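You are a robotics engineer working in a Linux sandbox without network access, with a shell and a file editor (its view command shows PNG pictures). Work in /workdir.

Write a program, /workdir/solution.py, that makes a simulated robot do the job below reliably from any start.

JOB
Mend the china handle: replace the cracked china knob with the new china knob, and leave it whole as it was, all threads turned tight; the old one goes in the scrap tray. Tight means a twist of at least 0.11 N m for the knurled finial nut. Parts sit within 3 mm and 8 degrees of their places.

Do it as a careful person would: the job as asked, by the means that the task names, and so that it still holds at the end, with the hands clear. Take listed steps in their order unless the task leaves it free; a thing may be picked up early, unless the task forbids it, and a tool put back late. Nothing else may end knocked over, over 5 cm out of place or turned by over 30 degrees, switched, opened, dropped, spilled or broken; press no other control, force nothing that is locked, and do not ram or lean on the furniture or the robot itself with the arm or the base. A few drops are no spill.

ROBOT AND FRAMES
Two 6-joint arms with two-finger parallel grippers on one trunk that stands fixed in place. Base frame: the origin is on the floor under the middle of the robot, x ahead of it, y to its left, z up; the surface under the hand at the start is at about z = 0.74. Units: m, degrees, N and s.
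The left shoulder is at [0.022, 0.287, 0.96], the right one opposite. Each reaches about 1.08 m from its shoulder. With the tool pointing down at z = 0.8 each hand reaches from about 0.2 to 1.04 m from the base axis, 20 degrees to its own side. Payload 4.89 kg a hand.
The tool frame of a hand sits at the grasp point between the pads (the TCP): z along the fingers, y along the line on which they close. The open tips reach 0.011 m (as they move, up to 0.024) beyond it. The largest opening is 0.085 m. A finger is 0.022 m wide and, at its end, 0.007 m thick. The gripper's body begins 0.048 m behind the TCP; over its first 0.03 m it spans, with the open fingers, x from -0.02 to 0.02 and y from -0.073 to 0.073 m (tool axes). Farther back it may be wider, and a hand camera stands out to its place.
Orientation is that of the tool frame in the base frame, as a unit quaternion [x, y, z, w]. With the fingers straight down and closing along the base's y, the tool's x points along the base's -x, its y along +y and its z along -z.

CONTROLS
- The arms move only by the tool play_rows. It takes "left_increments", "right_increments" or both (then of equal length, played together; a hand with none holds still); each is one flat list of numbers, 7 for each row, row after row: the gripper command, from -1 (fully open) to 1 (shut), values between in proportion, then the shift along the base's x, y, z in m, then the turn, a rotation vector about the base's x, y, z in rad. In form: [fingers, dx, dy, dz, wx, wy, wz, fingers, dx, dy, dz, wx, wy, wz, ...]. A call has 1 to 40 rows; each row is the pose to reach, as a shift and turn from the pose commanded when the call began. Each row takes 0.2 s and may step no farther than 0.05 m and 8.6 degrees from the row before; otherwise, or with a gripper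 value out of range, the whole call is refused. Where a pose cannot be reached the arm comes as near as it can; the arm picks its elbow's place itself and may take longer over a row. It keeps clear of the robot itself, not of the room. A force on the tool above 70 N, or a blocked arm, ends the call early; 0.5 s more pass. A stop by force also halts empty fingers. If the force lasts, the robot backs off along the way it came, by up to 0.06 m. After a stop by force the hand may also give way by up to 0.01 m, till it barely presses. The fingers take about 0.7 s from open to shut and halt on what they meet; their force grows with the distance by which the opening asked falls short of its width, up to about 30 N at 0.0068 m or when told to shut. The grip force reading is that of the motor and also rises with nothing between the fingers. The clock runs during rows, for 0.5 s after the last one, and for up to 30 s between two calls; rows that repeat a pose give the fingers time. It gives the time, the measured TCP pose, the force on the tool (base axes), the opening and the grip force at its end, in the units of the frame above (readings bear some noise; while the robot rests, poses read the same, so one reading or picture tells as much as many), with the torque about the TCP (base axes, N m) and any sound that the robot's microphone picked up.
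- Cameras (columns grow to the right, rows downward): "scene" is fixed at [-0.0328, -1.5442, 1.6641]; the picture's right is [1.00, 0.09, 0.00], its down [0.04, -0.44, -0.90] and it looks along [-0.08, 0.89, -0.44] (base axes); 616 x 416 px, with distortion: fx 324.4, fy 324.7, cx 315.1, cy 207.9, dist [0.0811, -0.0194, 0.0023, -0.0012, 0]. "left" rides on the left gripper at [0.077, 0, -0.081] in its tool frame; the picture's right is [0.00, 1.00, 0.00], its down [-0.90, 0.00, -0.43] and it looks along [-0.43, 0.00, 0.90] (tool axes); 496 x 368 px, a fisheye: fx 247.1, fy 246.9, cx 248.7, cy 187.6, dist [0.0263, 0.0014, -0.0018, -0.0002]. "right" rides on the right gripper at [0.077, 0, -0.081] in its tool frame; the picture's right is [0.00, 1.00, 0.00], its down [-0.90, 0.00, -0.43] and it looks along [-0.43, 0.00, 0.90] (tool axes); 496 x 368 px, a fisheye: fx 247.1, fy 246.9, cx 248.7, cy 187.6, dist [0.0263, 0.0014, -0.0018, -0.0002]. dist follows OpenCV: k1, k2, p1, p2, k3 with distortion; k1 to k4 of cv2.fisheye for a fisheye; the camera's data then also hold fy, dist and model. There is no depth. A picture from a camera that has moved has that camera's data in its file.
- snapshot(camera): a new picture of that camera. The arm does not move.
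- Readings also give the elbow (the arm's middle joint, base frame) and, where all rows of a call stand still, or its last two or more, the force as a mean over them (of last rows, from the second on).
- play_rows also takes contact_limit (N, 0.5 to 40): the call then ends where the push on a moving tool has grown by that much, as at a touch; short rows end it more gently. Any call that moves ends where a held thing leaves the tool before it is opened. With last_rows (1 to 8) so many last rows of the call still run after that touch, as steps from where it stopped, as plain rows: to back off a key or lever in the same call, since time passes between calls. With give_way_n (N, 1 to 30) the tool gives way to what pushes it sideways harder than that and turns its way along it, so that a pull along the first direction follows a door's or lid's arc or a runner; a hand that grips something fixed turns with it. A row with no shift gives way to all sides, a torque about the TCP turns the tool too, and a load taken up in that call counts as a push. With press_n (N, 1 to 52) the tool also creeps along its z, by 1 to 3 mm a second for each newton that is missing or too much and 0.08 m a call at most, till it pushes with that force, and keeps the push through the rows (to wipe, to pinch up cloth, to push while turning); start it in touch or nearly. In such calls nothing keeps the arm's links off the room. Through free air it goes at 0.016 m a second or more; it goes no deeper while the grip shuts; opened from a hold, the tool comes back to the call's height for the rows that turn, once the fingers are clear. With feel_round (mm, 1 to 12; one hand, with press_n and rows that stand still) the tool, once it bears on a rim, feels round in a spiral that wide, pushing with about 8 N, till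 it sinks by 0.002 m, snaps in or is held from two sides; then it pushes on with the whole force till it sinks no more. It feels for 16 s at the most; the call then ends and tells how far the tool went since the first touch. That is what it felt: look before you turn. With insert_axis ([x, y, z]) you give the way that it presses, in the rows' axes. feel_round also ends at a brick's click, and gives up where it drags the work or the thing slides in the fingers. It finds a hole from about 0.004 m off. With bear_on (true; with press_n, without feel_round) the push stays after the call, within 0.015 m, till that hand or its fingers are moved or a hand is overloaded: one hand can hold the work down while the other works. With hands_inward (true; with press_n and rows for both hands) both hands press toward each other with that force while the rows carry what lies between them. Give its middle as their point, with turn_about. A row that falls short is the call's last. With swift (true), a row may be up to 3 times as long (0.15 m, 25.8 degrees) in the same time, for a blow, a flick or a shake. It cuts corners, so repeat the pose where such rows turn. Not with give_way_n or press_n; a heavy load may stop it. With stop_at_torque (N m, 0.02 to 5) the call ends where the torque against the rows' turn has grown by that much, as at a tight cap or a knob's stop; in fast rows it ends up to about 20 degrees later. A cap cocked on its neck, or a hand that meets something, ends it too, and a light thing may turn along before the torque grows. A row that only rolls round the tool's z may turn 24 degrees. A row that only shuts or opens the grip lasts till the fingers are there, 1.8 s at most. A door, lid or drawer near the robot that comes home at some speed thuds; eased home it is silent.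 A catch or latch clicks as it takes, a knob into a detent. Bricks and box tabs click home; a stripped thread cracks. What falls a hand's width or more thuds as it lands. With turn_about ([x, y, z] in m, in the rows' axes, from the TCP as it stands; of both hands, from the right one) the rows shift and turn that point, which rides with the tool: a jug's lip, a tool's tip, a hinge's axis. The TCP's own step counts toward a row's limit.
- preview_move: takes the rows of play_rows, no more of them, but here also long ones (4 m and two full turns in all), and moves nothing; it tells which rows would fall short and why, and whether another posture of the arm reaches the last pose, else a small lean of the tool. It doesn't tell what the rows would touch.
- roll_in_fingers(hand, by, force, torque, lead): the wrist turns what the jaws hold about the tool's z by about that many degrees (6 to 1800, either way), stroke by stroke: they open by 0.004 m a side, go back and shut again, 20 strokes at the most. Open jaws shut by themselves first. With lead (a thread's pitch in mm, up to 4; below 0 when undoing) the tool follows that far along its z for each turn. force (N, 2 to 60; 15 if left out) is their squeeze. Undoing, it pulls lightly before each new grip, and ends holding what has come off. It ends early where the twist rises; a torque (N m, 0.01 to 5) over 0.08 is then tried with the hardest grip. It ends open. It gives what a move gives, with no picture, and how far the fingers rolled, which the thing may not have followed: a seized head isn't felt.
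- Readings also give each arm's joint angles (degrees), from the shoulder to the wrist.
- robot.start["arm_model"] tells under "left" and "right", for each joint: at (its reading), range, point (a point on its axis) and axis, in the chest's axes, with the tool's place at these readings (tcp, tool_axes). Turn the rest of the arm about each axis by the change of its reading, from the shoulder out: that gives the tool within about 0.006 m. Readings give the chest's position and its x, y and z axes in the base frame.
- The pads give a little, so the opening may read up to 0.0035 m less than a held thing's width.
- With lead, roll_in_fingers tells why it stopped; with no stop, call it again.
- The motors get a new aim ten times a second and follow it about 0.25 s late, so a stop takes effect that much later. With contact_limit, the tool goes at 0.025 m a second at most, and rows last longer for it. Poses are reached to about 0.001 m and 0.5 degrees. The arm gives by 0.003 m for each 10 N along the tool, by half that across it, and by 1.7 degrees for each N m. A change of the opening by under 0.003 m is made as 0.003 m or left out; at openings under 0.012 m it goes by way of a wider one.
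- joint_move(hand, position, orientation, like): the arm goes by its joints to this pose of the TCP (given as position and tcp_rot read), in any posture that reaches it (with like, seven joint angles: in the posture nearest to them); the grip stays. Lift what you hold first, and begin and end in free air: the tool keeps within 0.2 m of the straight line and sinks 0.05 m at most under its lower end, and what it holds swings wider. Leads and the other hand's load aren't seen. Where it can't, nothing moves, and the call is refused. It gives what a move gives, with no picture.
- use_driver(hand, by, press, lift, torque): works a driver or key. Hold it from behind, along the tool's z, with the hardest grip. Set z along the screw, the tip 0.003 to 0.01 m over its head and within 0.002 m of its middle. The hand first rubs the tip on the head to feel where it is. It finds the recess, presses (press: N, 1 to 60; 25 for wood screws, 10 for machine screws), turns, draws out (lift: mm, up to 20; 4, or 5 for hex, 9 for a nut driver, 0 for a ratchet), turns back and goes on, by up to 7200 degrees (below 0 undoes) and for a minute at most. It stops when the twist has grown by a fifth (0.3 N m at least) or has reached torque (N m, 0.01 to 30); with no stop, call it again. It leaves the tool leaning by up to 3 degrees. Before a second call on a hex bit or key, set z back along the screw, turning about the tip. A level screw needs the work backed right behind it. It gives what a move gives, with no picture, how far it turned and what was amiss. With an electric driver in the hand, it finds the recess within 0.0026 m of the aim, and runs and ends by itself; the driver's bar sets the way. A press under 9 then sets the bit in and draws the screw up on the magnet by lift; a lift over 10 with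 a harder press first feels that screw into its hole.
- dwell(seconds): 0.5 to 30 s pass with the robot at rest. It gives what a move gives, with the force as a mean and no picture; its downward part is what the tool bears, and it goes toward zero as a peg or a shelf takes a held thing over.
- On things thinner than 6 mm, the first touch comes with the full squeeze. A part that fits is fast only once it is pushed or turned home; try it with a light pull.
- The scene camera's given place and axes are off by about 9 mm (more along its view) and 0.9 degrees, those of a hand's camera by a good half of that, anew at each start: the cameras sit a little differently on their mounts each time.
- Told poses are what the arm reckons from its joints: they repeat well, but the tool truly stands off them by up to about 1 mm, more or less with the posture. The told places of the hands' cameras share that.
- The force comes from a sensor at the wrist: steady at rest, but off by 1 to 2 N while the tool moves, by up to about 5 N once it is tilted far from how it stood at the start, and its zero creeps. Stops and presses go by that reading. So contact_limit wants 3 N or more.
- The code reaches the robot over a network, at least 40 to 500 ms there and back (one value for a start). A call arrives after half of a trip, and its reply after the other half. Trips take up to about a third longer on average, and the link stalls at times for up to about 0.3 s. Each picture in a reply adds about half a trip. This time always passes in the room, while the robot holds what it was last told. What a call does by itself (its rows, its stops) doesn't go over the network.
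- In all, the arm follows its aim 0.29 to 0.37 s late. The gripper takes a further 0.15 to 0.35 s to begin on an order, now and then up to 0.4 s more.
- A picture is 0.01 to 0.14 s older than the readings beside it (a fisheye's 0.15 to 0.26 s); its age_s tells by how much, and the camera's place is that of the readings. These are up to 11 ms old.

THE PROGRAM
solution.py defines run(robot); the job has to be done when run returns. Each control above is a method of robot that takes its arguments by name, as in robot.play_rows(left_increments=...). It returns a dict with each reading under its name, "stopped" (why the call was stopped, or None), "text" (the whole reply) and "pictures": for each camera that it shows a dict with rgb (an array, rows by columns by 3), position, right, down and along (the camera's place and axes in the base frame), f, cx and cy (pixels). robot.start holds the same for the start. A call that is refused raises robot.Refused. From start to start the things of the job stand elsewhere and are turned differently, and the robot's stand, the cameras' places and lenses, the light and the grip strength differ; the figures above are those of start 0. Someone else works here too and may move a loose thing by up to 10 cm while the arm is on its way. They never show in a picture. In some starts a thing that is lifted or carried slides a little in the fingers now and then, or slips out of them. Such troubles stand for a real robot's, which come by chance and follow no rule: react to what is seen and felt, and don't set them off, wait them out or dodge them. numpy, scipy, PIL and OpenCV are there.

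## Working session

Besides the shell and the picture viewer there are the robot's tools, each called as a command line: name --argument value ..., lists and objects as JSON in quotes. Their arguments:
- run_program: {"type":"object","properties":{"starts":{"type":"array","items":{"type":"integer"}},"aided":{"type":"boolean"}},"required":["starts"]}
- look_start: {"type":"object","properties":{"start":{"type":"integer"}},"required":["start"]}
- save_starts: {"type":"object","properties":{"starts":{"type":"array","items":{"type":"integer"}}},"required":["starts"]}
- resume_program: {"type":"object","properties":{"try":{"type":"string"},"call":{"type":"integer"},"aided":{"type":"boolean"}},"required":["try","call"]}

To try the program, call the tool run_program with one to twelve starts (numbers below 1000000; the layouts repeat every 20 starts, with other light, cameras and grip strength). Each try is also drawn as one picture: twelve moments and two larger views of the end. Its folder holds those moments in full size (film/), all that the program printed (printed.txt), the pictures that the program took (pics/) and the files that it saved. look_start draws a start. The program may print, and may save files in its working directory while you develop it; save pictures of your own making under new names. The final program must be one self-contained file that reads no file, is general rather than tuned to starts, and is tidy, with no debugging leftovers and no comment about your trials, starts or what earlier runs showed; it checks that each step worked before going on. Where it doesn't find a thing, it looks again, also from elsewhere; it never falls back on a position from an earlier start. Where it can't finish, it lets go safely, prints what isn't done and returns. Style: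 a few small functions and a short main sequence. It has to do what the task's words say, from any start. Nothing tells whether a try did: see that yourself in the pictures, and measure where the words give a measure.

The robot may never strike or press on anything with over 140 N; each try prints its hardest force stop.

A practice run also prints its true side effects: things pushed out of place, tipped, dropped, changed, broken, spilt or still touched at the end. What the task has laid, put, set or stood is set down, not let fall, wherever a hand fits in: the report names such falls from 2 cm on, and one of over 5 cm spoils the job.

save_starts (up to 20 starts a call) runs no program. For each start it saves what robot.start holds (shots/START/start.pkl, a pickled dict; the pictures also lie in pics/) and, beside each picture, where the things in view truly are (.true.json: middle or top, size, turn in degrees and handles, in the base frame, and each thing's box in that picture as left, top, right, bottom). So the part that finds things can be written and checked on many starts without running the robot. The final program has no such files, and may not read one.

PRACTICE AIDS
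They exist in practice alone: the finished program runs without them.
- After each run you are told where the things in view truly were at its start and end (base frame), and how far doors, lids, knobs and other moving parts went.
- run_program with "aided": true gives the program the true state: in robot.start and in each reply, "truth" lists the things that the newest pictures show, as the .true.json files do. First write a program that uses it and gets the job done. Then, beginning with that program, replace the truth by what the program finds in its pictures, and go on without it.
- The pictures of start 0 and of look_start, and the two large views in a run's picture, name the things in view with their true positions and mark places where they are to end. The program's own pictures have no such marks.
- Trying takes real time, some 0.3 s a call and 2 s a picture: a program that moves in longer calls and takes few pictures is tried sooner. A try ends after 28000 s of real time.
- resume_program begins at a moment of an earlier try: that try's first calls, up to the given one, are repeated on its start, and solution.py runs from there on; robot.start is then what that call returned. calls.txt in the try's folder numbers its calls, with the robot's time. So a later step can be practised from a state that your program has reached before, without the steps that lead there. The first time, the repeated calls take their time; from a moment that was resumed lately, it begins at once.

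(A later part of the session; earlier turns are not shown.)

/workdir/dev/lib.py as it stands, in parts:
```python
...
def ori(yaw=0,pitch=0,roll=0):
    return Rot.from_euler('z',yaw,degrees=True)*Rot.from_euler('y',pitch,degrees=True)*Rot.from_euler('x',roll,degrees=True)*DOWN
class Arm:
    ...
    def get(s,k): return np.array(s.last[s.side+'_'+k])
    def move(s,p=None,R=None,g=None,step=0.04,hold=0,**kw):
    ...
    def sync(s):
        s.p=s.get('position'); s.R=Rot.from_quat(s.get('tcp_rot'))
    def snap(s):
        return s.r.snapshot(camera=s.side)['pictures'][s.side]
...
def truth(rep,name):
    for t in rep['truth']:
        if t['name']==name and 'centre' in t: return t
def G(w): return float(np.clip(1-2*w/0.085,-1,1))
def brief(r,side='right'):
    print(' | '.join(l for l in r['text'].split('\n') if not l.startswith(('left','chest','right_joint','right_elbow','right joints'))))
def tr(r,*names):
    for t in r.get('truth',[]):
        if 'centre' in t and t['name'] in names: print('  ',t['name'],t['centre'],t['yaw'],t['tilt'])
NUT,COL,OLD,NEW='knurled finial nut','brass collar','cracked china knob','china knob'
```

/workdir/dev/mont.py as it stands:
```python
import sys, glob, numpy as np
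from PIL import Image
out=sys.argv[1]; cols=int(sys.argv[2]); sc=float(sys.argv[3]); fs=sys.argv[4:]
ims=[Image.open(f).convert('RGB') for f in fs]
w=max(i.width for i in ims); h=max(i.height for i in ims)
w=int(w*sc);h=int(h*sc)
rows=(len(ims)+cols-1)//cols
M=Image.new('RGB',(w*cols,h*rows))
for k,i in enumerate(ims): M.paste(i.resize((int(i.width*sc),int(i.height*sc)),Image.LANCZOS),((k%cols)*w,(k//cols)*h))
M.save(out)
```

View /workdir/dev/m.png

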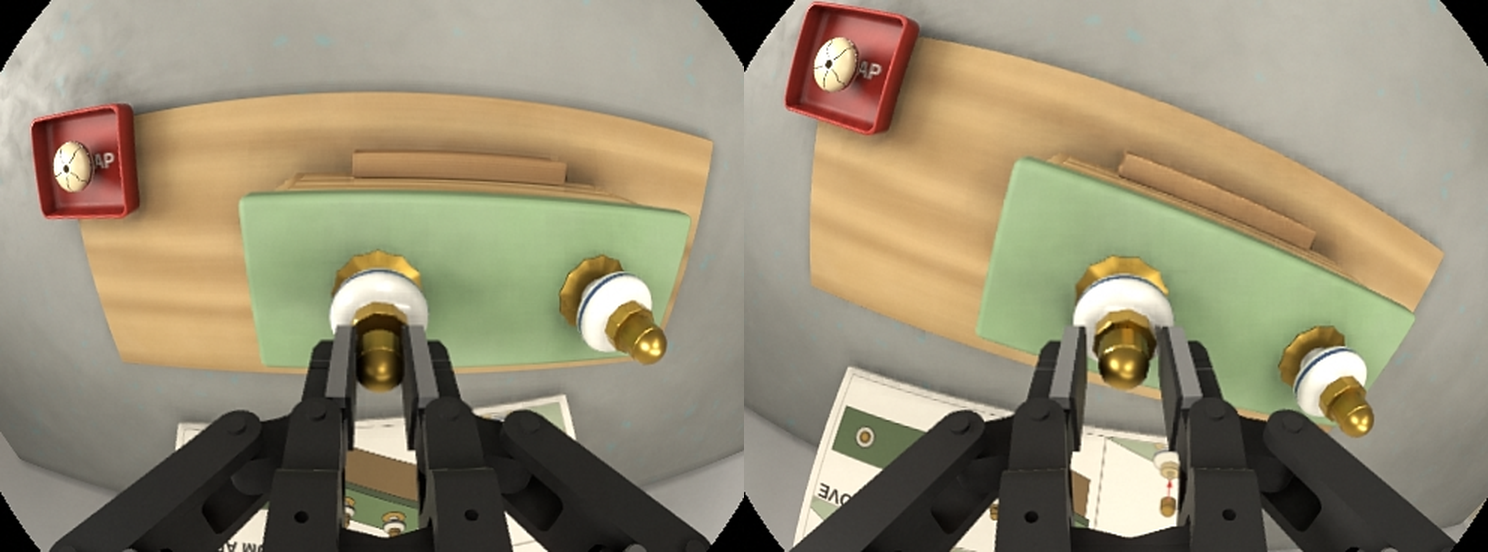

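```bash
cd /workdir; for s in 1 19 8; do python3 -c "
import json
for c in ['left','right']:
  for t in json.load(open('shots/$s/pics/000_'+c+'.true.json'))['things']:
    if t['name'] in('china knob','scrap tray','drawer knob leaflet'): print($s,t)
"; done
cat > dev/ex7.py <<'E'
def run(robot):
    R=Arm(robot,'right'); L=Arm(robot,'left')
    L.move([0.45,0.55,1.15])
    r=R.r.snapshot(camera='right'); tr(r,NEW)
    t=truth(r,NEW); c=np.array(t['centre'])
    R.move([c[0],c[1],0.98]); 
    R.move([c[0],c[1],0.84]); tr(robot.snapshot(camera='right'),NEW)
    R.move([c[0],c[1],0.84],ori(90)); tr(robot.snapshot(camera='right'),NEW)
    R.move([c[0],c[1]-0.03,0.81],ori(90,-40)); tr(robot.snapshot(camera='right'),NEW)
    R.move([c[0],c[1],0.84],ori(0)); 
    R.move([c[0]-0.03,c[1],0.81],ori(0,-40)); tr(robot.snapshot(camera='right'),NEW)
    R.move([c[0],c[1],0.98],ori(0)); 
E
cat dev/lib.py dev/ex7.py > solution.py
```

```text
1 {'name': 'china knob', 'centre': [0.603, -0.001, 0.756], 'size': [0.039, 0.037, 0.027], 'yaw': 152.0, 'tilt': 53, 'foot_top_z': [0.728, 0.783], 'box': [22, 113, 38, 132]}
1 {'name': 'scrap tray', 'top': [0.722, 0.038, 0.753], 'size': [0.094, 0.079], 'yaw': -175.0}
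1 {'name': 'china knob', 'centre': [0.603, -0.001, 0.756], 'size': [0.039, 0.037, 0.027], 'yaw': 152.0, 'tilt': 53, 'foot_top_z': [0.728, 0.783], 'box': [312, 138, 331, 157]}
1 {'name': 'scrap tray', 'top': [0.722, 0.038, 0.753], 'size': [0.094, 0.079], 'yaw': -175.0}
19 {'name': 'china knob', 'centre': [0.542, -0.068, 0.759], 'size': [0.039, 0.037, 0.027], 'yaw': -97.0, 'tilt': 90, 'foot_top_z': [0.734, 0.783], 'box': [75, 89, 95, 105]}
19 {'name': 'scrap tray', 'top': [0.705, -0.074, 0.753], 'size': [0.094, 0.079], 'yaw': 71.0}
19 {'name': 'scrap tray', 'centre': [0.705, -0.074, 0.76], 'size': [0.1, 0.085, 0.022], 'yaw': 71.0, 'tilt': 0, 'foot_top_z': [0.749, 0.771], 'box': [75, 144, 116, 193]}
19 {'name': 'china knob', 'centre': [0.542, -0.068, 0.759], 'size': [0.039, 0.037, 0.027], 'yaw': -97.0, 'tilt': 90, 'foot_top_z': [0.734, 0.783], 'box': [282, 108, 305, 126]}
19 {'name': 'scrap tray', 'top': [0.705, -0.074, 0.753], 'size': [0.094, 0.079], 'yaw': 71.0}
19 {'name': 'scrap tray', 'centre': [0.705, -0.074, 0.76], 'size': [0.1, 0.085, 0.022], 'yaw': 71.0, 'tilt': 0, 'foot_top_z': [0.749, 0.771], 'box': [252, 175, 316, 229]}
8 {'name': 'china knob', 'centre': [0.672, -0.064, 0.762], 'size': [0.039, 0.037, 0.027], 'yaw': -5.0, 'tilt': 0, 'foot_top_z': [0.749, 0.776], 'box': [114, 170, 131, 189]}
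8 {'name': 'scrap tray', 'top': [0.688, -0.175, 0.753], 'size': [0.094, 0.079], 'yaw': -33.0}
8 {'name': 'china knob', 'centre': [0.672, -0.064, 0.762], 'size': [0.039, 0.037, 0.027], 'yaw': -5.0, 'tilt': 0, 'foot_top_z': [0.749, 0.776], 'box': [322, 186, 339, 204]}
8 {'name': 'scrap tray', 'top': [0.688, -0.175, 0.753], 'size': [0.094, 0.079], 'yaw': -33.0}
```

run_program --starts '[1,19]' --aided true

```text
start 1: the program ran to its end; ended at 20 s after 13 calls; force stops 0; side effects: none; picture: runs/008_start1/film.png
truly, at the start (base frame, m): china knob middle [0.603, -0.001, 0.756], turned 152.0 degrees; brass collar middle [0.71, 0.18, 0.888], turned -90.0 degrees; knurled finial nut middle [0.71, 0.18, 0.901], turned -90.0 degrees; cracked china knob middle [0.71, 0.18, 0.87], turned -90.0 degrees; scrap tray top [0.722, 0.038, 0.753], turned -175.0 degrees; painted drawer middle [0.71, 0.235, 0.829], turned -90.0 degrees
truly, at the end (base frame, m): china knob middle [0.603, -0.001, 0.756], turned 152.0 degrees; brass collar middle [0.71, 0.18, 0.888], turned -90.0 degrees; knurled finial nut middle [0.71, 0.18, 0.901], turned -90.0 degrees; cracked china knob middle [0.71, 0.18, 0.87], turned -90.0 degrees; scrap tray top [0.722, 0.038, 0.753], turned -175.0 degrees; scrap tray middle [0.722, 0.038, 0.76], turned -175.0 degrees; painted drawer middle [0.71, 0.235, 0.829], turned -90.0 degrees; drawer work board middle [0.73, 0.2, 0.759], turned -90.0 degrees
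   china knob [0.603, -0.001, 0.756] 152.0 53
   china knob [0.603, -0.001, 0.756] 152.0 53
   china knob [0.603, -0.001, 0.756] 152.0 53
   china knob [0.603, -0.001, 0.756] 152.0 53
   china knob [0.603, -0.001, 0.756] 152.0 53

start 19: the program ran to its end; ended at 22 s after 13 calls; force stops 0; side effects: none; picture: runs/008_start19/film.png
truly, at the start (base frame, m): china knob middle [0.542, -0.068, 0.759], turned -97.0 degrees; brass collar middle [0.66, 0.08, 0.888], turned -90.0 degrees; knurled finial nut middle [0.66, 0.08, 0.901], turned -90.0 degrees; cracked china knob middle [0.66, 0.08, 0.87], turned -90.0 degrees; scrap tray top [0.705, -0.074, 0.753], turned 71.0 degrees; painted drawer middle [0.66, 0.135, 0.829], turned -90.0 degrees; scrap tray middle [0.705, -0.074, 0.76], turned 71.0 degrees; drawer work board middle [0.68, 0.1, 0.759], turned -90.0 degrees
truly, at the end (base frame, m): china knob middle [0.542, -0.068, 0.759], turned -97.0 degrees; brass collar middle [0.66, 0.08, 0.888], turned -90.0 degrees; knurled finial nut middle [0.66, 0.08, 0.901], turned -90.0 degrees; cracked china knob middle [0.66, 0.08, 0.87], turned -90.0 degrees; scrap tray top [0.705, -0.074, 0.753], turned 71.0 degrees; scrap tray middle [0.705, -0.074, 0.76], turned 71.0 degrees; painted drawer middle [0.66, 0.135, 0.829], turned -90.0 degrees; drawer work board middle [0.68, 0.1, 0.759], turned -90.0 degrees; drawer knob leaflet middle [0.947, 0.047, 0.873], turned -96.0 degrees
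   china knob [0.542, -0.068, 0.759] -97.0 90
   china knob [0.542, -0.068, 0.759] -97.0 90
   china knob [0.542, -0.068, 0.759] -97.0 90
   china knob [0.542, -0.068, 0.759] -97.0 90
   china knob [0.542, -0.068, 0.759] -97.0 90
```

```bash
cd /workdir; python3 dev/mont.py dev/m.png 4 1.0 $(ls runs/008*/pics/*right.png | tail -4) $(ls runs/009*/pics/*right.png | tail -4)
```

```text
ls: cannot access 'runs/009*/pics/*right.png': No such file or directory
```

View /workdir/dev/m.png

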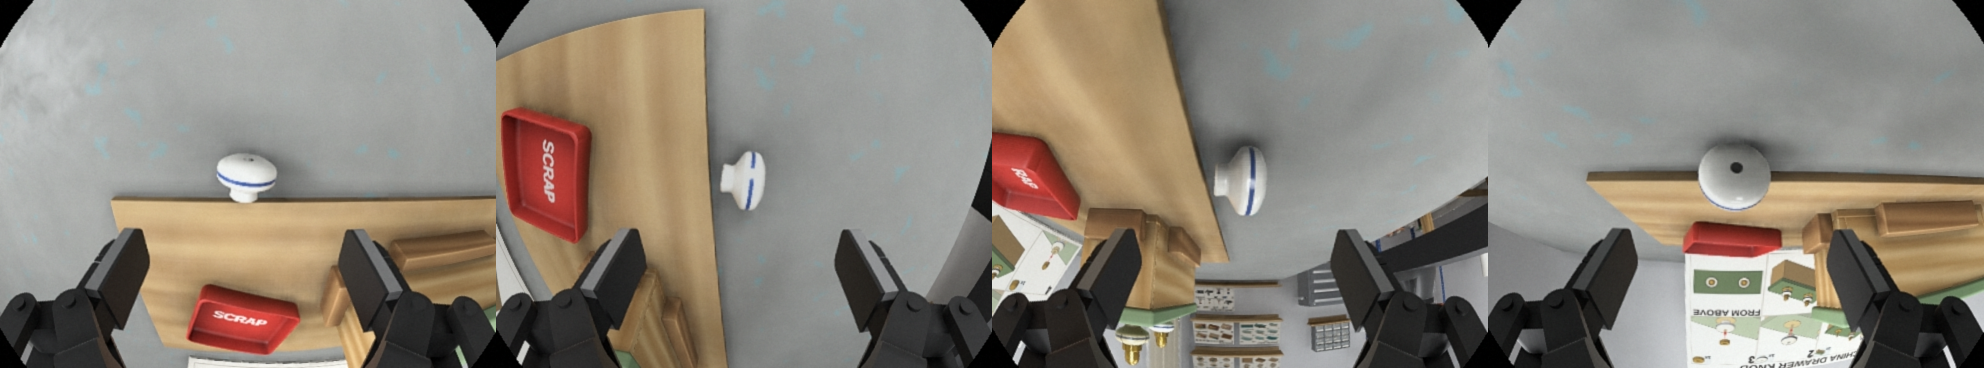

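```bash
cd /workdir; python3 - <<'E'
from PIL import Image
import glob
M=Image.new('RGB',(1920,960))
for j,s in enumerate([1,19]):
    for i,f in enumerate(sorted(glob.glob(f'runs/008_start{s}/pics/*right.png'))[-4:]):
        M.paste(Image.open(f).crop((188,120,308,240)).resize((480,480),Image.LANCZOS),(i*480,j*480))
M.save('dev/m.png')
E
```

```text
(no output)
```

View /workdir/dev/m.png

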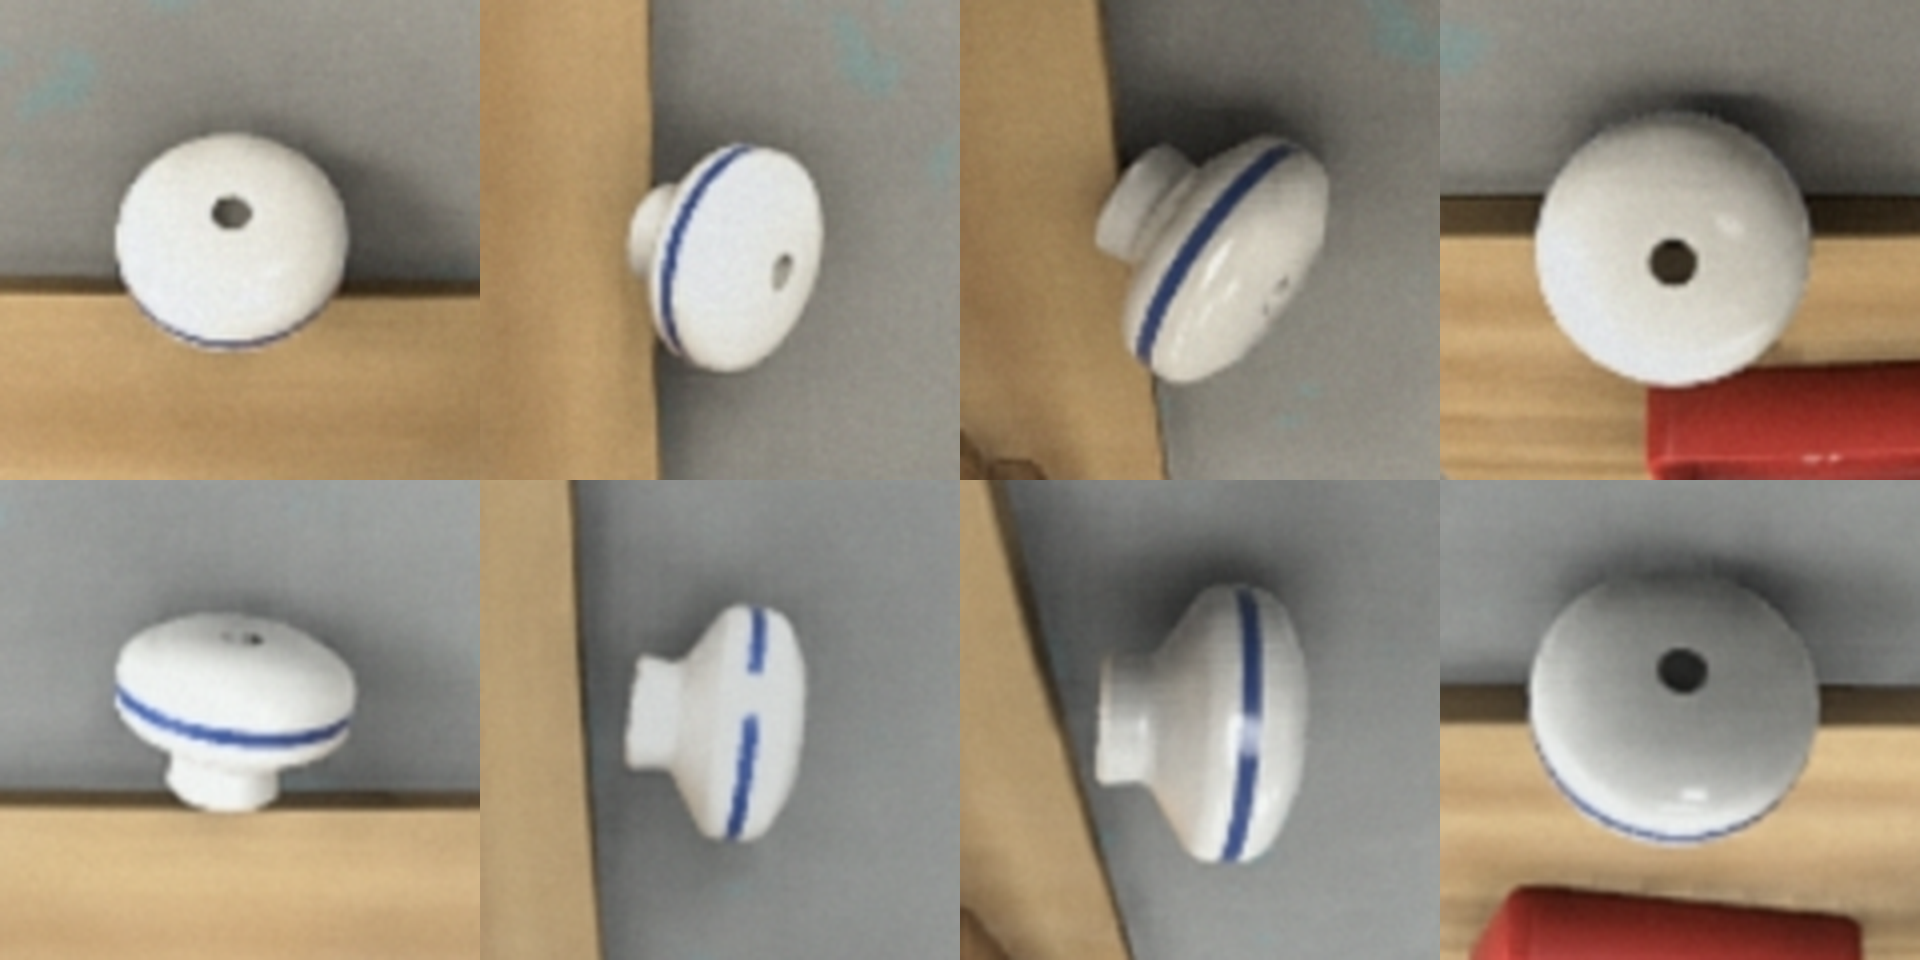

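```bash
cd /workdir; cat > dev/ex8.py <<'E'
def run(robot):
    R=Arm(robot,'right'); R.g=G(0.026); L=Arm(robot,'left')
    def mz():
        out=[]
        for i in range(3):
            r=robot.dwell(seconds=0.5); out.append(r['right_moment'][2])
        R.last=r
        return out
    print('open',mz()); brief(R.last)
    R.move(g=1); print('shut',mz()); R.sync()
    R0=R.R
    for a in [2,4,6,8,10,12,15,18,21,25,30,35,40,50,60,75,90]:
        R.move(R=Rot.from_euler('z',-a,degrees=True)*R0); m=mz()
        t=truth(R.last,NUT)
        print(a,m,t['yaw'],t['centre'],R.get('opening'),R.get('ft_force'),truth(R.last,'painted drawer')['yaw'],[l for l in R.last['text'].split('\n') if 'sound' in l or 'hear' in l])
    R.move(g=G(0.03),hold=2); R.move(R.p+[0,0,0.1]); R.snap()
    R.move([0.55,-0.15,1.1],ori(0))
    L.move([0.55,0.12,1.14],ori(-90,-65)); L.snap()
    R.move([0.55,-0.15,1.1],ori(90),g=G(0.055)); L.snap()
    R.move([0.55,-0.15,1.1],ori(-90),g=G(0.03)); L.snap()
E
cat dev/lib.py dev/ex8.py > solution.py
```

```text
(no output)
```

resume_program --try "runs/007_start0" --call 230 --aided true

```text
start 0: the program ran to its end; ended at 861 s after 85 calls; force stops 0; side effects: none; picture: runs/009_start0/film.png
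truly, at the start (base frame, m): china knob middle [0.54, -0.149, 0.762], turned 58.0 degrees; brass collar middle [0.61, -0.02, 0.888], turned -90.0 degrees; knurled finial nut middle [0.61, -0.02, 0.901], turned -90.0 degrees; cracked china knob middle [0.61, -0.02, 0.87], turned -90.0 degrees; scrap tray top [0.544, -0.25, 0.753], turned 86.0 degrees; scrap tray middle [0.544, -0.25, 0.76], turned 86.0 degrees; painted drawer middle [0.61, 0.035, 0.829], turned -90.0 degrees; drawer work board middle [0.63, 0.0, 0.759], turned -90.0 degrees
truly, at the end (base frame, m): china knob middle [0.608, -0.016, 0.87], turned 67.0 degrees; brass collar middle [0.608, -0.016, 0.888], turned -82.0 degrees; knurled finial nut middle [0.609, -0.016, 0.901], turned -129.0 degrees; cracked china knob middle [0.544, -0.246, 0.766], turned -90.0 degrees; scrap tray top [0.543, -0.246, 0.753], turned 86.0 degrees; painted drawer middle [0.609, 0.039, 0.829], turned -91.0 degrees; scrap tray middle [0.543, -0.246, 0.76], turned 86.0 degrees; drawer work board middle [0.629, 0.004, 0.759], turned -90.0 degrees
open [-0.01, 0.0, -0.01]
time_s: 744.4 | right_position: [0.6092, -0.017, 0.9172] | right_tcp_rot: [-0.166, 0.986, 0.003, -0.011] | right_ft_force: [-0.3, 0.2, -0.2] | right_mean force: [-0.56, 0.18, -0.18] | right_moment: [-0.04, -0.05, -0.01] | right_opening: 0.0255 | right_gripper_force: 0.0
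shut [0.0, 0.01, 0.01]
2 [0.05, 0.06, 0.05] -125.0 [0.609, -0.016, 0.901] 0.0163 [-1.   0.2 -0.5] -90.0 []
4 [0.06, 0.06, 0.03] -125.0 [0.609, -0.016, 0.901] 0.0163 [-0.8 -0.6  0.5] -90.0 []
6 [0.08, 0.07, 0.04] -126.0 [0.609, -0.016, 0.901] 0.0163 [-1.4 -0.8  0.7] -90.0 []
8 [0.05, 0.03, 0.07] -126.0 [0.609, -0.016, 0.901] 0.0163 [-0.3  0.8 -0.4] -90.0 []
10 [0.07, 0.06, 0.05] -127.0 [0.609, -0.016, 0.901] 0.0168 [-0.7  0.  -0.4] -90.0 []
12 [0.07, 0.06, 0.06] -127.0 [0.609, -0.016, 0.901] 0.0168 [-0.4  0.3  0. ] -91.0 []
15 [0.06, 0.05, 0.05] -128.0 [0.609, -0.016, 0.901] 0.0168 [-0.7 -0.1 -0.2] -91.0 []
18 [0.06, 0.06, 0.05] -128.0 [0.609, -0.016, 0.901] 0.0168 [-0.6  0.2 -0.2] -91.0 []
21 [0.07, 0.05, 0.05] -128.0 [0.609, -0.016, 0.901] 0.0168 [-0.9  0.4 -0.1] -91.0 []
25 [0.04, 0.0, -0.01] -128.0 [0.609, -0.016, 0.901] 0.0168 [-0.7  0.5 -0.1] -91.0 []
30 [-0.03, -0.02, -0.02] -128.0 [0.609, -0.016, 0.901] 0.0168 [-0.8  0.2 -0.2] -91.0 []
35 [-0.06, -0.05, -0.04] -128.0 [0.609, -0.016, 0.901] 0.0163 [-1.  -0.3  0.1] -91.0 []
40 [0.06, 0.04, 0.02] -128.0 [0.609, -0.016, 0.901] 0.0161 [-0.7  0.7 -0.5] -91.0 []
50 [0.07, 0.07, 0.06] -128.0 [0.609, -0.016, 0.901] 0.0168 [-0.6 -0.1 -0.5] -91.0 []
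60 [0.03, -0.01, -0.01] -129.0 [0.609, -0.016, 0.901] 0.0168 [-0.7 -0.1 -0.4] -91.0 []
75 [0.02, 0.01, 0.02] -129.0 [0.609, -0.016, 0.901] 0.0161 [-0.8 -0.9 -0.2] -91.0 []
90 [0.05, 0.03, 0.04] -129.0 [0.609, -0.016, 0.901] 0.0168 [-0.7 -0.6 -0.1] -91.0 []
```

```bash
cd /workdir; python3 dev/mont.py dev/m.png 2 1.5 $(ls runs/009*/pics/*left.png | tail -3) $(ls runs/009*/pics/*right.png | tail -1)
```

```text
(no output)
```

View /workdir/dev/m.png

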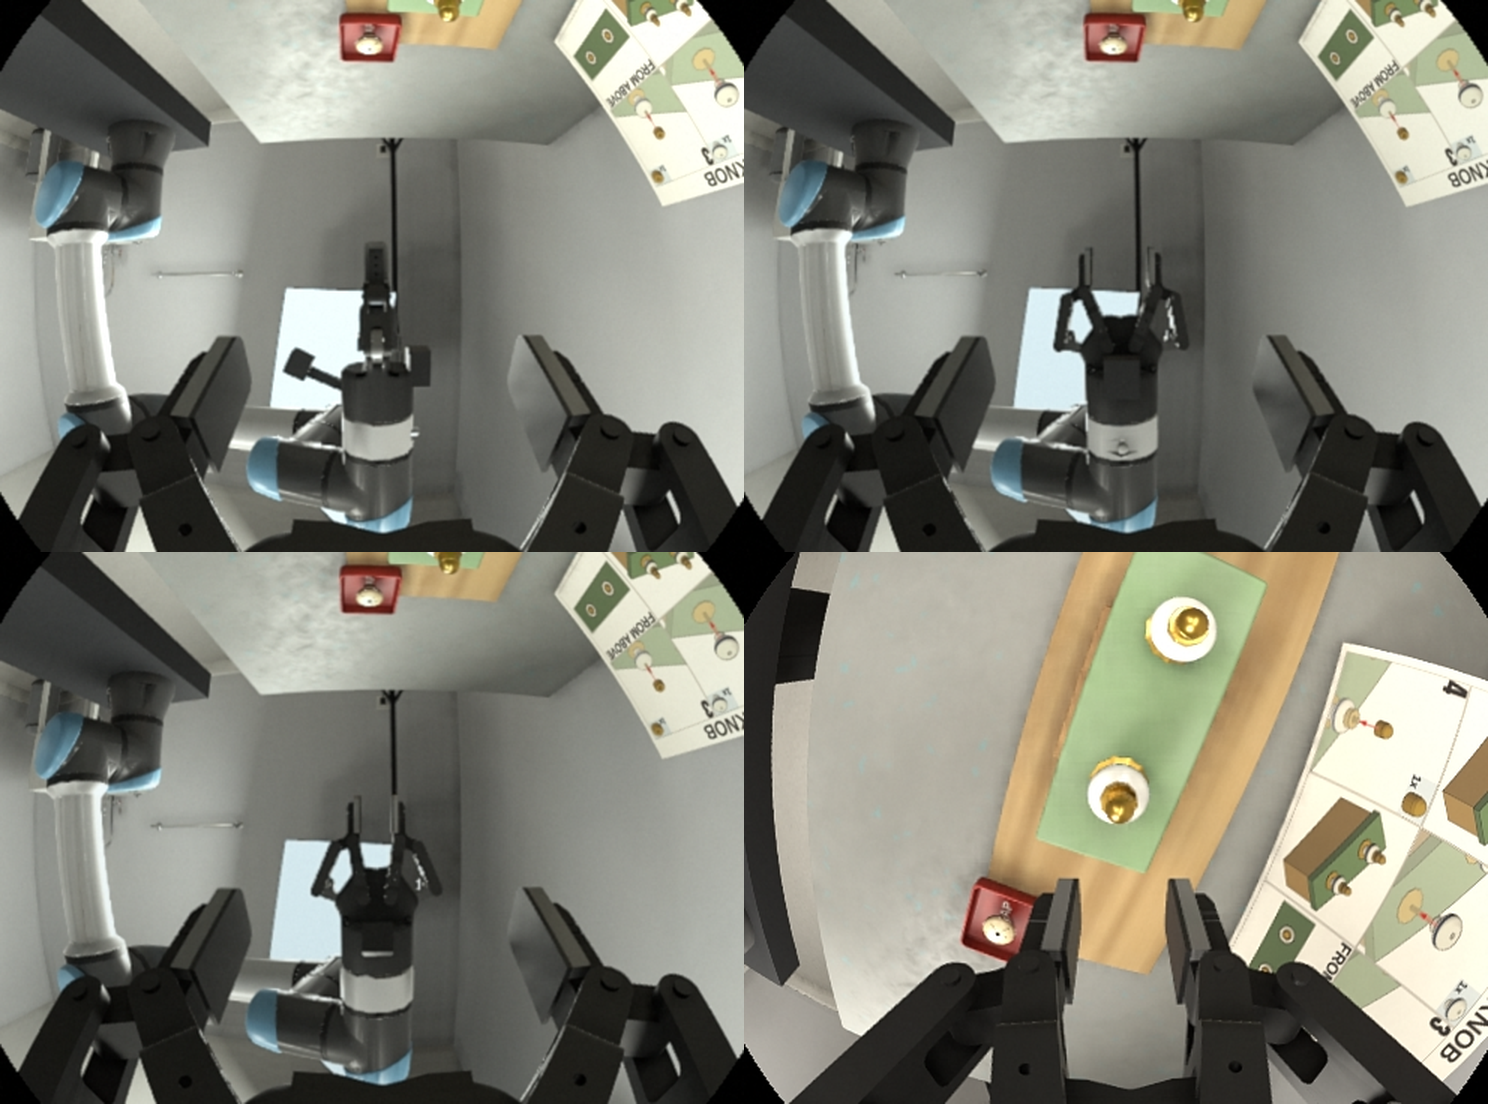

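```bash
cd /workdir; cat > dev/ex9.py <<'E'
def run(robot):
    R=Arm(robot,'right'); R.g=G(0.026); L=Arm(robot,'left')
    def turn(a,tq,step=0.5):
        n=int(abs(a)/step); rows=[]
        for i in range(1,n+1): rows+=[1,0,0,0,0,0,-float(np.radians(a*i/n))]
        y0=Rot.from_quat(R.get('tcp_rot'))
        r=robot.play_rows(right_increments=rows,stop_at_torque=tq); R.last=r
        d=np.degrees((Rot.from_quat(R.get('tcp_rot'))*y0.inv()).as_rotvec()[2])
        t=truth(r,NUT)
        print(a,tq,'turned %.1f'%d,'M',R.get('moment'),'nut',t['yaw'],t['centre'],R.get('opening'),'drawer',truth(r,'painted drawer')['yaw'],truth(r,'drawer work board')['yaw'],r['stopped'],[l for l in r['text'].split('\n') if 'sound' in l or 'hear' in l])
    for tq in [0.08,0.11,0.14,0.17,0.2,0.25,0.3,0.4]:
        R.move(g=G(0.026),hold=2); R.move(g=1)
        turn(20,tq)
    for tq in [0.08,0.11,0.14,0.17,0.2,0.25,0.3]:
        R.move(g=G(0.026),hold=2); R.move(g=1)
        turn(-20,tq)
E
cat dev/lib.py dev/ex9.py > solution.py
cat > dev/cam.py <<'E'
import json, numpy as np, cv2
from PIL import Image
def load(f):
    p=json.load(open(f[:-4]+'.json')); p['rgb']=np.array(Image.open(f).convert('RGB'))
    for k in ['position','right','down','along','dist']: p[k]=np.array(p[k],float)
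    return p
def rays(p,uv):
    uv=np.atleast_2d(uv).astype(float)
    x=(uv[:,0]-p['cx'])/p['f']; y=(uv[:,1]-p['cy'])/p['fy']; rd=np.hypot(x,y)+1e-12; t=rd.copy(); k=p['dist']
    for _ in range(8): t=rd/(1+k[0]*t**2+k[1]*t**4+k[2]*t**6+k[3]*t**8)
    d=np.stack([np.sin(t)*x/rd,np.sin(t)*y/rd,np.cos(t)],1)
    return d@np.array([p['right'],p['down'],p['along']])
E
python3 - <<'E'
import sys,glob; sys.path.insert(0,'dev')
from cam import *
fs=sorted(glob.glob('runs/009*/pics/*left.png'))[-3:]
def at(f,pts):
    p=load(f); d=rays(p,np.array(pts)/1.5); s=(-0.15-p['position'][1])/d[:,1]; P=p['position']+d*s[:,None]
    print(np.round((P-[0.55,-0.15,1.1])[:,[0,2]]*1000).tolist())
at(fs[0],[(365,243),(386,243),(363,285),(391,285),(358,335),(398,335),(343,370),(413,370),(408,346),(431,346),(431,386),(294,348),(284,370),(303,381),(314,360),(343,420),(413,420),(420,435),(343,460),(250,440),(246,470),(275,500)])
at(fs[1],[(1077-744,252),(1087-744,250),(1077-744,280),(1068-744,293),(1060-744,305),(1054-744,345),(1082-744,370),(1087-744,400),(1104-744,357),(1140-744,357),(1140-744,398)])
E
```

```text
[[-7.0, -31.0], [15.0, -31.0], [-9.0, 12.0], [20.0, 12.0], [-14.0, 63.0], [27.0, 63.0], [-30.0, 100.0], [43.0, 100.0], [37.0, 75.0], [61.0, 75.0], [62.0, 118.0], [-81.0, 77.0], [-93.0, 101.0], [-72.0, 113.0], [-60.0, 90.0], [-31.0, 156.0], [44.0, 157.0], [52.0, 175.0], [-32.0, 205.0], [-137.0, 186.0], [-146.0, 226.0], [-114.0, 265.0]]
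[[-39.0, -22.0], [-29.0, -24.0], [-39.0, 7.0], [-49.0, 20.0], [-57.0, 32.0], [-64.0, 74.0], [-35.0, 100.0], [-30.0, 133.0], [-12.0, 86.0], [25.0, 86.0], [25.0, 131.0]]
```

resume_program --try "runs/007_start0" --call 230 --aided true

```text
start 0: the program ran to its end; ended at 881 s after 45 calls; force stops 0; side effects: knob nut is still touched; picture: runs/010_start0/film.png
truly, at the start (base frame, m): china knob middle [0.54, -0.149, 0.762], turned 58.0 degrees; brass collar middle [0.61, -0.02, 0.888], turned -90.0 degrees; knurled finial nut middle [0.61, -0.02, 0.901], turned -90.0 degrees; cracked china knob middle [0.61, -0.02, 0.87], turned -90.0 degrees; scrap tray top [0.544, -0.25, 0.753], turned 86.0 degrees; scrap tray middle [0.544, -0.25, 0.76], turned 86.0 degrees; painted drawer middle [0.61, 0.035, 0.829], turned -90.0 degrees; drawer work board middle [0.63, 0.0, 0.759], turned -90.0 degrees
truly, at the end (base frame, m): china knob middle [0.608, -0.016, 0.87], turned 68.0 degrees; brass collar middle [0.608, -0.016, 0.888], turned -81.0 degrees; knurled finial nut middle [0.609, -0.016, 0.901], turned -125.0 degrees; cracked china knob middle [0.544, -0.246, 0.766], turned -90.0 degrees; scrap tray top [0.543, -0.246, 0.753], turned 86.0 degrees; painted drawer middle [0.609, 0.039, 0.829], turned -90.0 degrees; drawer work board middle [0.629, 0.004, 0.759], turned -90.0 degrees; scrap tray middle [0.543, -0.246, 0.76], turned 86.0 degrees; drawer knob leaflet middle [0.903, -0.017, 0.873], turned -84.0 degrees
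pped in row 3 (right hand): the torque grew by the amount asked; the commanded pose is now the measured one []
20 0.11 turned -0.5 M [-0.06 -0.1  -0.05] nut -124.0 [0.609, -0.016, 0.901] 0.0163 drawer -90.0 -90.0 stopped in row 3 (right hand): the torque grew by the amount asked; the commanded pose is now the measured one []
20 0.14 turned -0.8 M [-0.08 -0.09 -0.05] nut -124.0 [0.609, -0.016, 0.901] 0.0163 drawer -90.0 -90.0 stopped in row 4 (right hand): the torque grew by the amount asked; the commanded pose is now the measured one []
20 0.17 turned -3.0 M [ 0.02 -0.12  0.  ] nut -125.0 [0.609, -0.016, 0.901] 0.0163 drawer -90.0 -90.0 stopped in row 8 (right hand): the torque grew by the amount asked; the commanded pose is now the measured one []
20 0.2 turned -20.0 M [-0.08 -0.1   0.1 ] nut -130.0 [0.609, -0.016, 0.901] 0.0168 drawer -91.0 -90.0 None []
20 0.25 turned -19.9 M [ 0.02 -0.12  0.13] nut -131.0 [0.609, -0.016, 0.901] 0.0163 drawer -91.0 -90.0 None []
20 0.3 turned -19.9 M [-0.04 -0.1   0.1 ] nut -134.0 [0.609, -0.016, 0.901] 0.0168 drawer -91.0 -90.0 None []
20 0.4 turned -19.6 M [-0.05 -0.07  0.15] nut -135.0 [0.609, -0.016, 0.901] 0.0163 drawer -91.0 -90.0 None []
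-20 0.08 turned 1.2 M [-0.01 -0.16  0.01] nut -135.0 [0.609, -0.016, 0.901] 0.0163 drawer -91.0 -90.0 stopped in row 4 (right hand): the torque grew by the amount asked; the commanded pose is now the measured one []
-20 0.11 turned 1.5 M [-0.01 -0.16  0.  ] nut -134.0 [0.609, -0.016, 0.901] 0.0161 drawer -91.0 -90.0 stopped in row 5 (right hand): the torque grew by the amount asked; the commanded pose is now the measured one []
-20 0.14 turned 1.8 M [ 0.01 -0.08 -0.01] nut -134.0 [0.609, -0.016, 0.901] 0.0163 drawer -91.0 -90.0 stopped in row 5 (right hand): the torque grew by the amount asked; the commanded pose is now the measured one []
-20 0.17 turned 2.2 M [-0.03 -0.14  0.02] nut -133.0 [0.609, -0.016, 0.901] 0.0163 drawer -91.0 -90.0 stopped in row 6 (right hand): the torque grew by the amount asked; the commanded pose is now the measured one []
-20 0.2 turned 1.6 M [ 0.   -0.13  0.01] nut -133.0 [0.609, -0.016, 0.901] 0.0163 drawer -91.0 -90.0 stopped in row 5 (right hand): the torque grew by the amount asked; the commanded pose is now the measured one []
-20 0.25 turned 19.7 M [ 0.   -0.13 -0.08] nut -126.0 [0.608, -0.016, 0.901] 0.0168 drawer -90.0 -90.0 None []
-20 0.3 turned 19.9 M [ 0.03 -0.14 -0.1 ] nut -125.0 [0.609, -0.016, 0.901] 0.0161 drawer -90.0 -90.0 None []
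```

```bash
cd /workdir; cat runs/010*/printed.txt | cut -c1-200
```

```text
20 0.08 turned -0.4 M [-0.04 -0.11 -0.08] nut -124.0 [0.609, -0.016, 0.901] 0.0163 drawer -90.0 -90.0 stopped in row 3 (right hand): the torque grew by the amount asked; the commanded pose is now the 
20 0.11 turned -0.5 M [-0.06 -0.1  -0.05] nut -124.0 [0.609, -0.016, 0.901] 0.0163 drawer -90.0 -90.0 stopped in row 3 (right hand): the torque grew by the amount asked; the commanded pose is now the 
20 0.14 turned -0.8 M [-0.08 -0.09 -0.05] nut -124.0 [0.609, -0.016, 0.901] 0.0163 drawer -90.0 -90.0 stopped in row 4 (right hand): the torque grew by the amount asked; the commanded pose is now the 
20 0.17 turned -3.0 M [ 0.02 -0.12  0.  ] nut -125.0 [0.609, -0.016, 0.901] 0.0163 drawer -90.0 -90.0 stopped in row 8 (right hand): the torque grew by the amount asked; the commanded pose is now the 
20 0.2 turned -20.0 M [-0.08 -0.1   0.1 ] nut -130.0 [0.609, -0.016, 0.901] 0.0168 drawer -91.0 -90.0 None []
20 0.25 turned -19.9 M [ 0.02 -0.12  0.13] nut -131.0 [0.609, -0.016, 0.901] 0.0163 drawer -91.0 -90.0 None []
20 0.3 turned -19.9 M [-0.04 -0.1   0.1 ] nut -134.0 [0.609, -0.016, 0.901] 0.0168 drawer -91.0 -90.0 None []
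20 0.4 turned -19.6 M [-0.05 -0.07  0.15] nut -135.0 [0.609, -0.016, 0.901] 0.0163 drawer -91.0 -90.0 None []
-20 0.08 turned 1.2 M [-0.01 -0.16  0.01] nut -135.0 [0.609, -0.016, 0.901] 0.0163 drawer -91.0 -90.0 stopped in row 4 (right hand): the torque grew by the amount asked; the commanded pose is now the 
-20 0.11 turned 1.5 M [-0.01 -0.16  0.  ] nut -134.0 [0.609, -0.016, 0.901] 0.0161 drawer -91.0 -90.0 stopped in row 5 (right hand): the torque grew by the amount asked; the commanded pose is now the 
-20 0.14 turned 1.8 M [ 0.01 -0.08 -0.01] nut -134.0 [0.609, -0.016, 0.901] 0.0163 drawer -91.0 -90.0 stopped in row 5 (right hand): the torque grew by the amount asked; the commanded pose is now the 
-20 0.17 turned 2.2 M [-0.03 -0.14  0.02] nut -133.0 [0.609, -0.016, 0.901] 0.0163 drawer -91.0 -90.0 stopped in row 6 (right hand): the torque grew by the amount asked; the commanded pose is now the 
-20 0.2 turned 1.6 M [ 0.   -0.13  0.01] nut -133.0 [0.609, -0.016, 0.901] 0.0163 drawer -91.0 -90.0 stopped in row 5 (right hand): the torque grew by the amount asked; the commanded pose is now the m
-20 0.25 turned 19.7 M [ 0.   -0.13 -0.08] nut -126.0 [0.608, -0.016, 0.901] 0.0168 drawer -90.0 -90.0 None []
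-20 0.3 turned 19.9 M [ 0.03 -0.14 -0.1 ] nut -125.0 [0.609, -0.016, 0.901] 0.0161 drawer -90.0 -90.0 None []
```

```bash
cd /workdir; cat > dev/ex10.py <<'E'
def run(robot):
    R=Arm(robot,'right'); R.g=G(0.026); L=Arm(robot,'left')
    def turn(a,tq,step=0.5):
        n=int(abs(a)/step); rows=[]
        for i in range(1,n+1): rows+=[1,0,0,0,0,0,-float(np.radians(a*i/n))]
        y0=Rot.from_quat(R.get('tcp_rot'))
        r=robot.play_rows(right_increments=rows,stop_at_torque=tq); R.last=r
        d=np.degrees((Rot.from_quat(R.get('tcp_rot'))*y0.inv()).as_rotvec()[2])
        t=truth(r,NUT)
        print(a,tq,'turned %.1f'%d,'Mz',R.get('moment')[2],'nut',t['yaw'],R.get('opening'),'drawer',truth(r,'painted drawer')['yaw'],bool(r['stopped']))
        R.sync()
    R.move(g=1)
    turn(-80,1.0,2)
    R.move(g=G(0.026),hold=2); R.move(g=1)
    for i in range(14):
        turn(6,1.0,1)
    R.move(g=G(0.026),hold=2); R.move(g=1)
    turn(-80,1.0,2)
    for tq in [0.04,0.06,0.08,0.10,0.12,0.14,0.16,0.18]:
        R.move(g=G(0.026),hold=2); R.move(g=1)
        turn(40,tq,1)
E
cat dev/lib.py dev/ex10.py > solution.py
```

```text
(no output)
```

resume_program --try "runs/007_start0" --call 230 --aided true

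```text
start 0: the program ran to its end; ended at 860 s after 45 calls; force stops 0; side effects: knob nut is still touched; picture: runs/011_start0/film.png
truly, at the start (base frame, m): china knob middle [0.54, -0.149, 0.762], turned 58.0 degrees; brass collar middle [0.61, -0.02, 0.888], turned -90.0 degrees; knurled finial nut middle [0.61, -0.02, 0.901], turned -90.0 degrees; cracked china knob middle [0.61, -0.02, 0.87], turned -90.0 degrees; scrap tray top [0.544, -0.25, 0.753], turned 86.0 degrees; scrap tray middle [0.544, -0.25, 0.76], turned 86.0 degrees; painted drawer middle [0.61, 0.035, 0.829], turned -90.0 degrees; drawer work board middle [0.63, 0.0, 0.759], turned -90.0 degrees
truly, at the end (base frame, m): china knob middle [0.608, -0.016, 0.87], turned 66.0 degrees; brass collar middle [0.608, -0.016, 0.888], turned -84.0 degrees; knurled finial nut middle [0.609, -0.016, 0.901], turned -119.0 degrees; cracked china knob middle [0.544, -0.246, 0.766], turned -90.0 degrees; scrap tray top [0.543, -0.246, 0.753], turned 86.0 degrees; painted drawer middle [0.609, 0.039, 0.829], turned -90.0 degrees; drawer work board middle [0.629, 0.004, 0.759], turned -90.0 degrees; scrap tray middle [0.543, -0.246, 0.76], turned 86.0 degrees; drawer knob leaflet middle [0.903, -0.017, 0.873], turned -84.0 degrees
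-80 1.0 turned 80.1 Mz -0.01 nut -48.0 0.0163 drawer -90.0 False
6 1.0 turned -5.9 Mz 0.0 nut -53.0 0.0163 drawer -90.0 False
6 1.0 turned -6.1 Mz 0.02 nut -59.0 0.0163 drawer -90.0 False
6 1.0 turned -6.0 Mz 0.0 nut -65.0 0.0163 drawer -90.0 False
6 1.0 turned -6.0 Mz -0.01 nut -70.0 0.0163 drawer -90.0 False
6 1.0 turned -5.7 Mz -0.03 nut -76.0 0.0163 drawer -90.0 False
6 1.0 turned -6.4 Mz -0.02 nut -82.0 0.0163 drawer -90.0 False
6 1.0 turned -5.9 Mz 0.02 nut -88.0 0.0163 drawer -90.0 False
6 1.0 turned -5.9 Mz 0.01 nut -94.0 0.0163 drawer -90.0 False
6 1.0 turned -5.8 Mz 0.06 nut -99.0 0.0161 drawer -90.0 False
6 1.0 turned -6.1 Mz 0.04 nut -105.0 0.0161 drawer -90.0 False
6 1.0 turned -5.9 Mz 0.06 nut -110.0 0.0161 drawer -90.0 False
6 1.0 turned -5.9 Mz 0.1 nut -115.0 0.0163 drawer -90.0 False
6 1.0 turned -6.1 Mz 0.13 nut -120.0 0.0163 drawer -90.0 False
6 1.0 turned -5.9 Mz 0.16 nut -124.0 0.0163 drawer -90.0 False
-80 1.0 turned 79.5 Mz -0.02 nut -52.0 0.0163 drawer -90.0 False
40 0.04 turned -36.5 Mz -0.02 nut -86.0 0.0163 drawer -90.0 True
40 0.06 turned -11.2 Mz -0.03 nut -97.0 0.0163 drawer -90.0 True
40 0.08 turned -6.9 Mz -0.03 nut -104.0 0.0161 drawer -90.0 True
40 0.1 turned -3.0 Mz -0.02 nut -107.0 0.0161 drawer -90.0 True
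40 0.12 turned -9.2 Mz -0.05 nut -114.0 0.0161 drawer -90.0 True
40 0.14 turned -1.1 Mz -0.07 nut -115.0 0.0161 drawer -90.0 True
40 0.16 turned -1.0 Mz -0.04 nut -116.0 0.0161 drawer -90.0 True
40 0.18 turned -4.9 Mz 0.01 nut -119.0 0.0163 drawer -90.0 True
```

```bash
cd /workdir; cat > dev/col1.py <<'E'
import pickle
def run(robot):
    R=Arm(robot,'right'); L=Arm(robot,'left'); log=[]
    def sn(tag):
        r=robot.snapshot(camera='right')
        log.append(dict(tag=tag,pic=r['pictures']['right'],p=r['right_position'],q=r['right_tcp_rot'],opening=r['right_opening'],truth=r['truth'],joints=r['right_joint angles']))
        return r
    n=np.array(truth(robot.start,NUT)['centre']); x,y=n[:2]
    L.move([0.40,0.60,1.15])
    R.move([x-0.01,y-0.06,1.10]); r=sn('survey')
    R.move([x,y+0.02,0.99],hold=1); sn('c0')
    R.move([x,y,0.95],hold=1); sn('c1')
    R.move([x,y,0.95],ori(-85),hold=1); sn('c2')
    R.move([x,y,0.95],ori(0)); R.move([x,y,0.95],ori(85),hold=1); sn('c3')
    R.move([x,y,0.95],ori(170),hold=1); sn('c4')
    R.move([x,y,0.95],ori(85)); R.move([x-0.02,y,0.945],ori(0,-30),hold=1); sn('c5')
    R.move([x,y,0.945],ori(0),g=G(0.05)); R.move([x,y,0.92],hold=1); r=sn('c6')
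    R.move([x,y,0.98],g=-1)
    t=truth(r,NEW) or truth(robot.start,NEW) or truth(log[0],NEW); c=np.array(t['centre'])
    R.move([c[0]+0.02,c[1],0.98],ori(0),hold=1); sn('k0')
    R.move([c[0],c[1],0.95],ori(80),hold=1); sn('k1')
    far=np.hypot(max(abs(c[0]-x)-0.045,0),max(abs(c[1]-y-0.055)-0.116,0))>0.07
    if far:
        R.move([c[0],c[1],0.84],ori(80),hold=1); sn('k2')
        R.move([c[0],c[1],0.84],ori(0),hold=1); sn('k3')
    else:
        R.move([c[0],c[1],0.95],ori(160),hold=1); sn('k2')
    pickle.dump(log,open('log.pkl','wb'))
E
cat dev/lib.py dev/col1.py > solution.py
```

```text
(no output)
```

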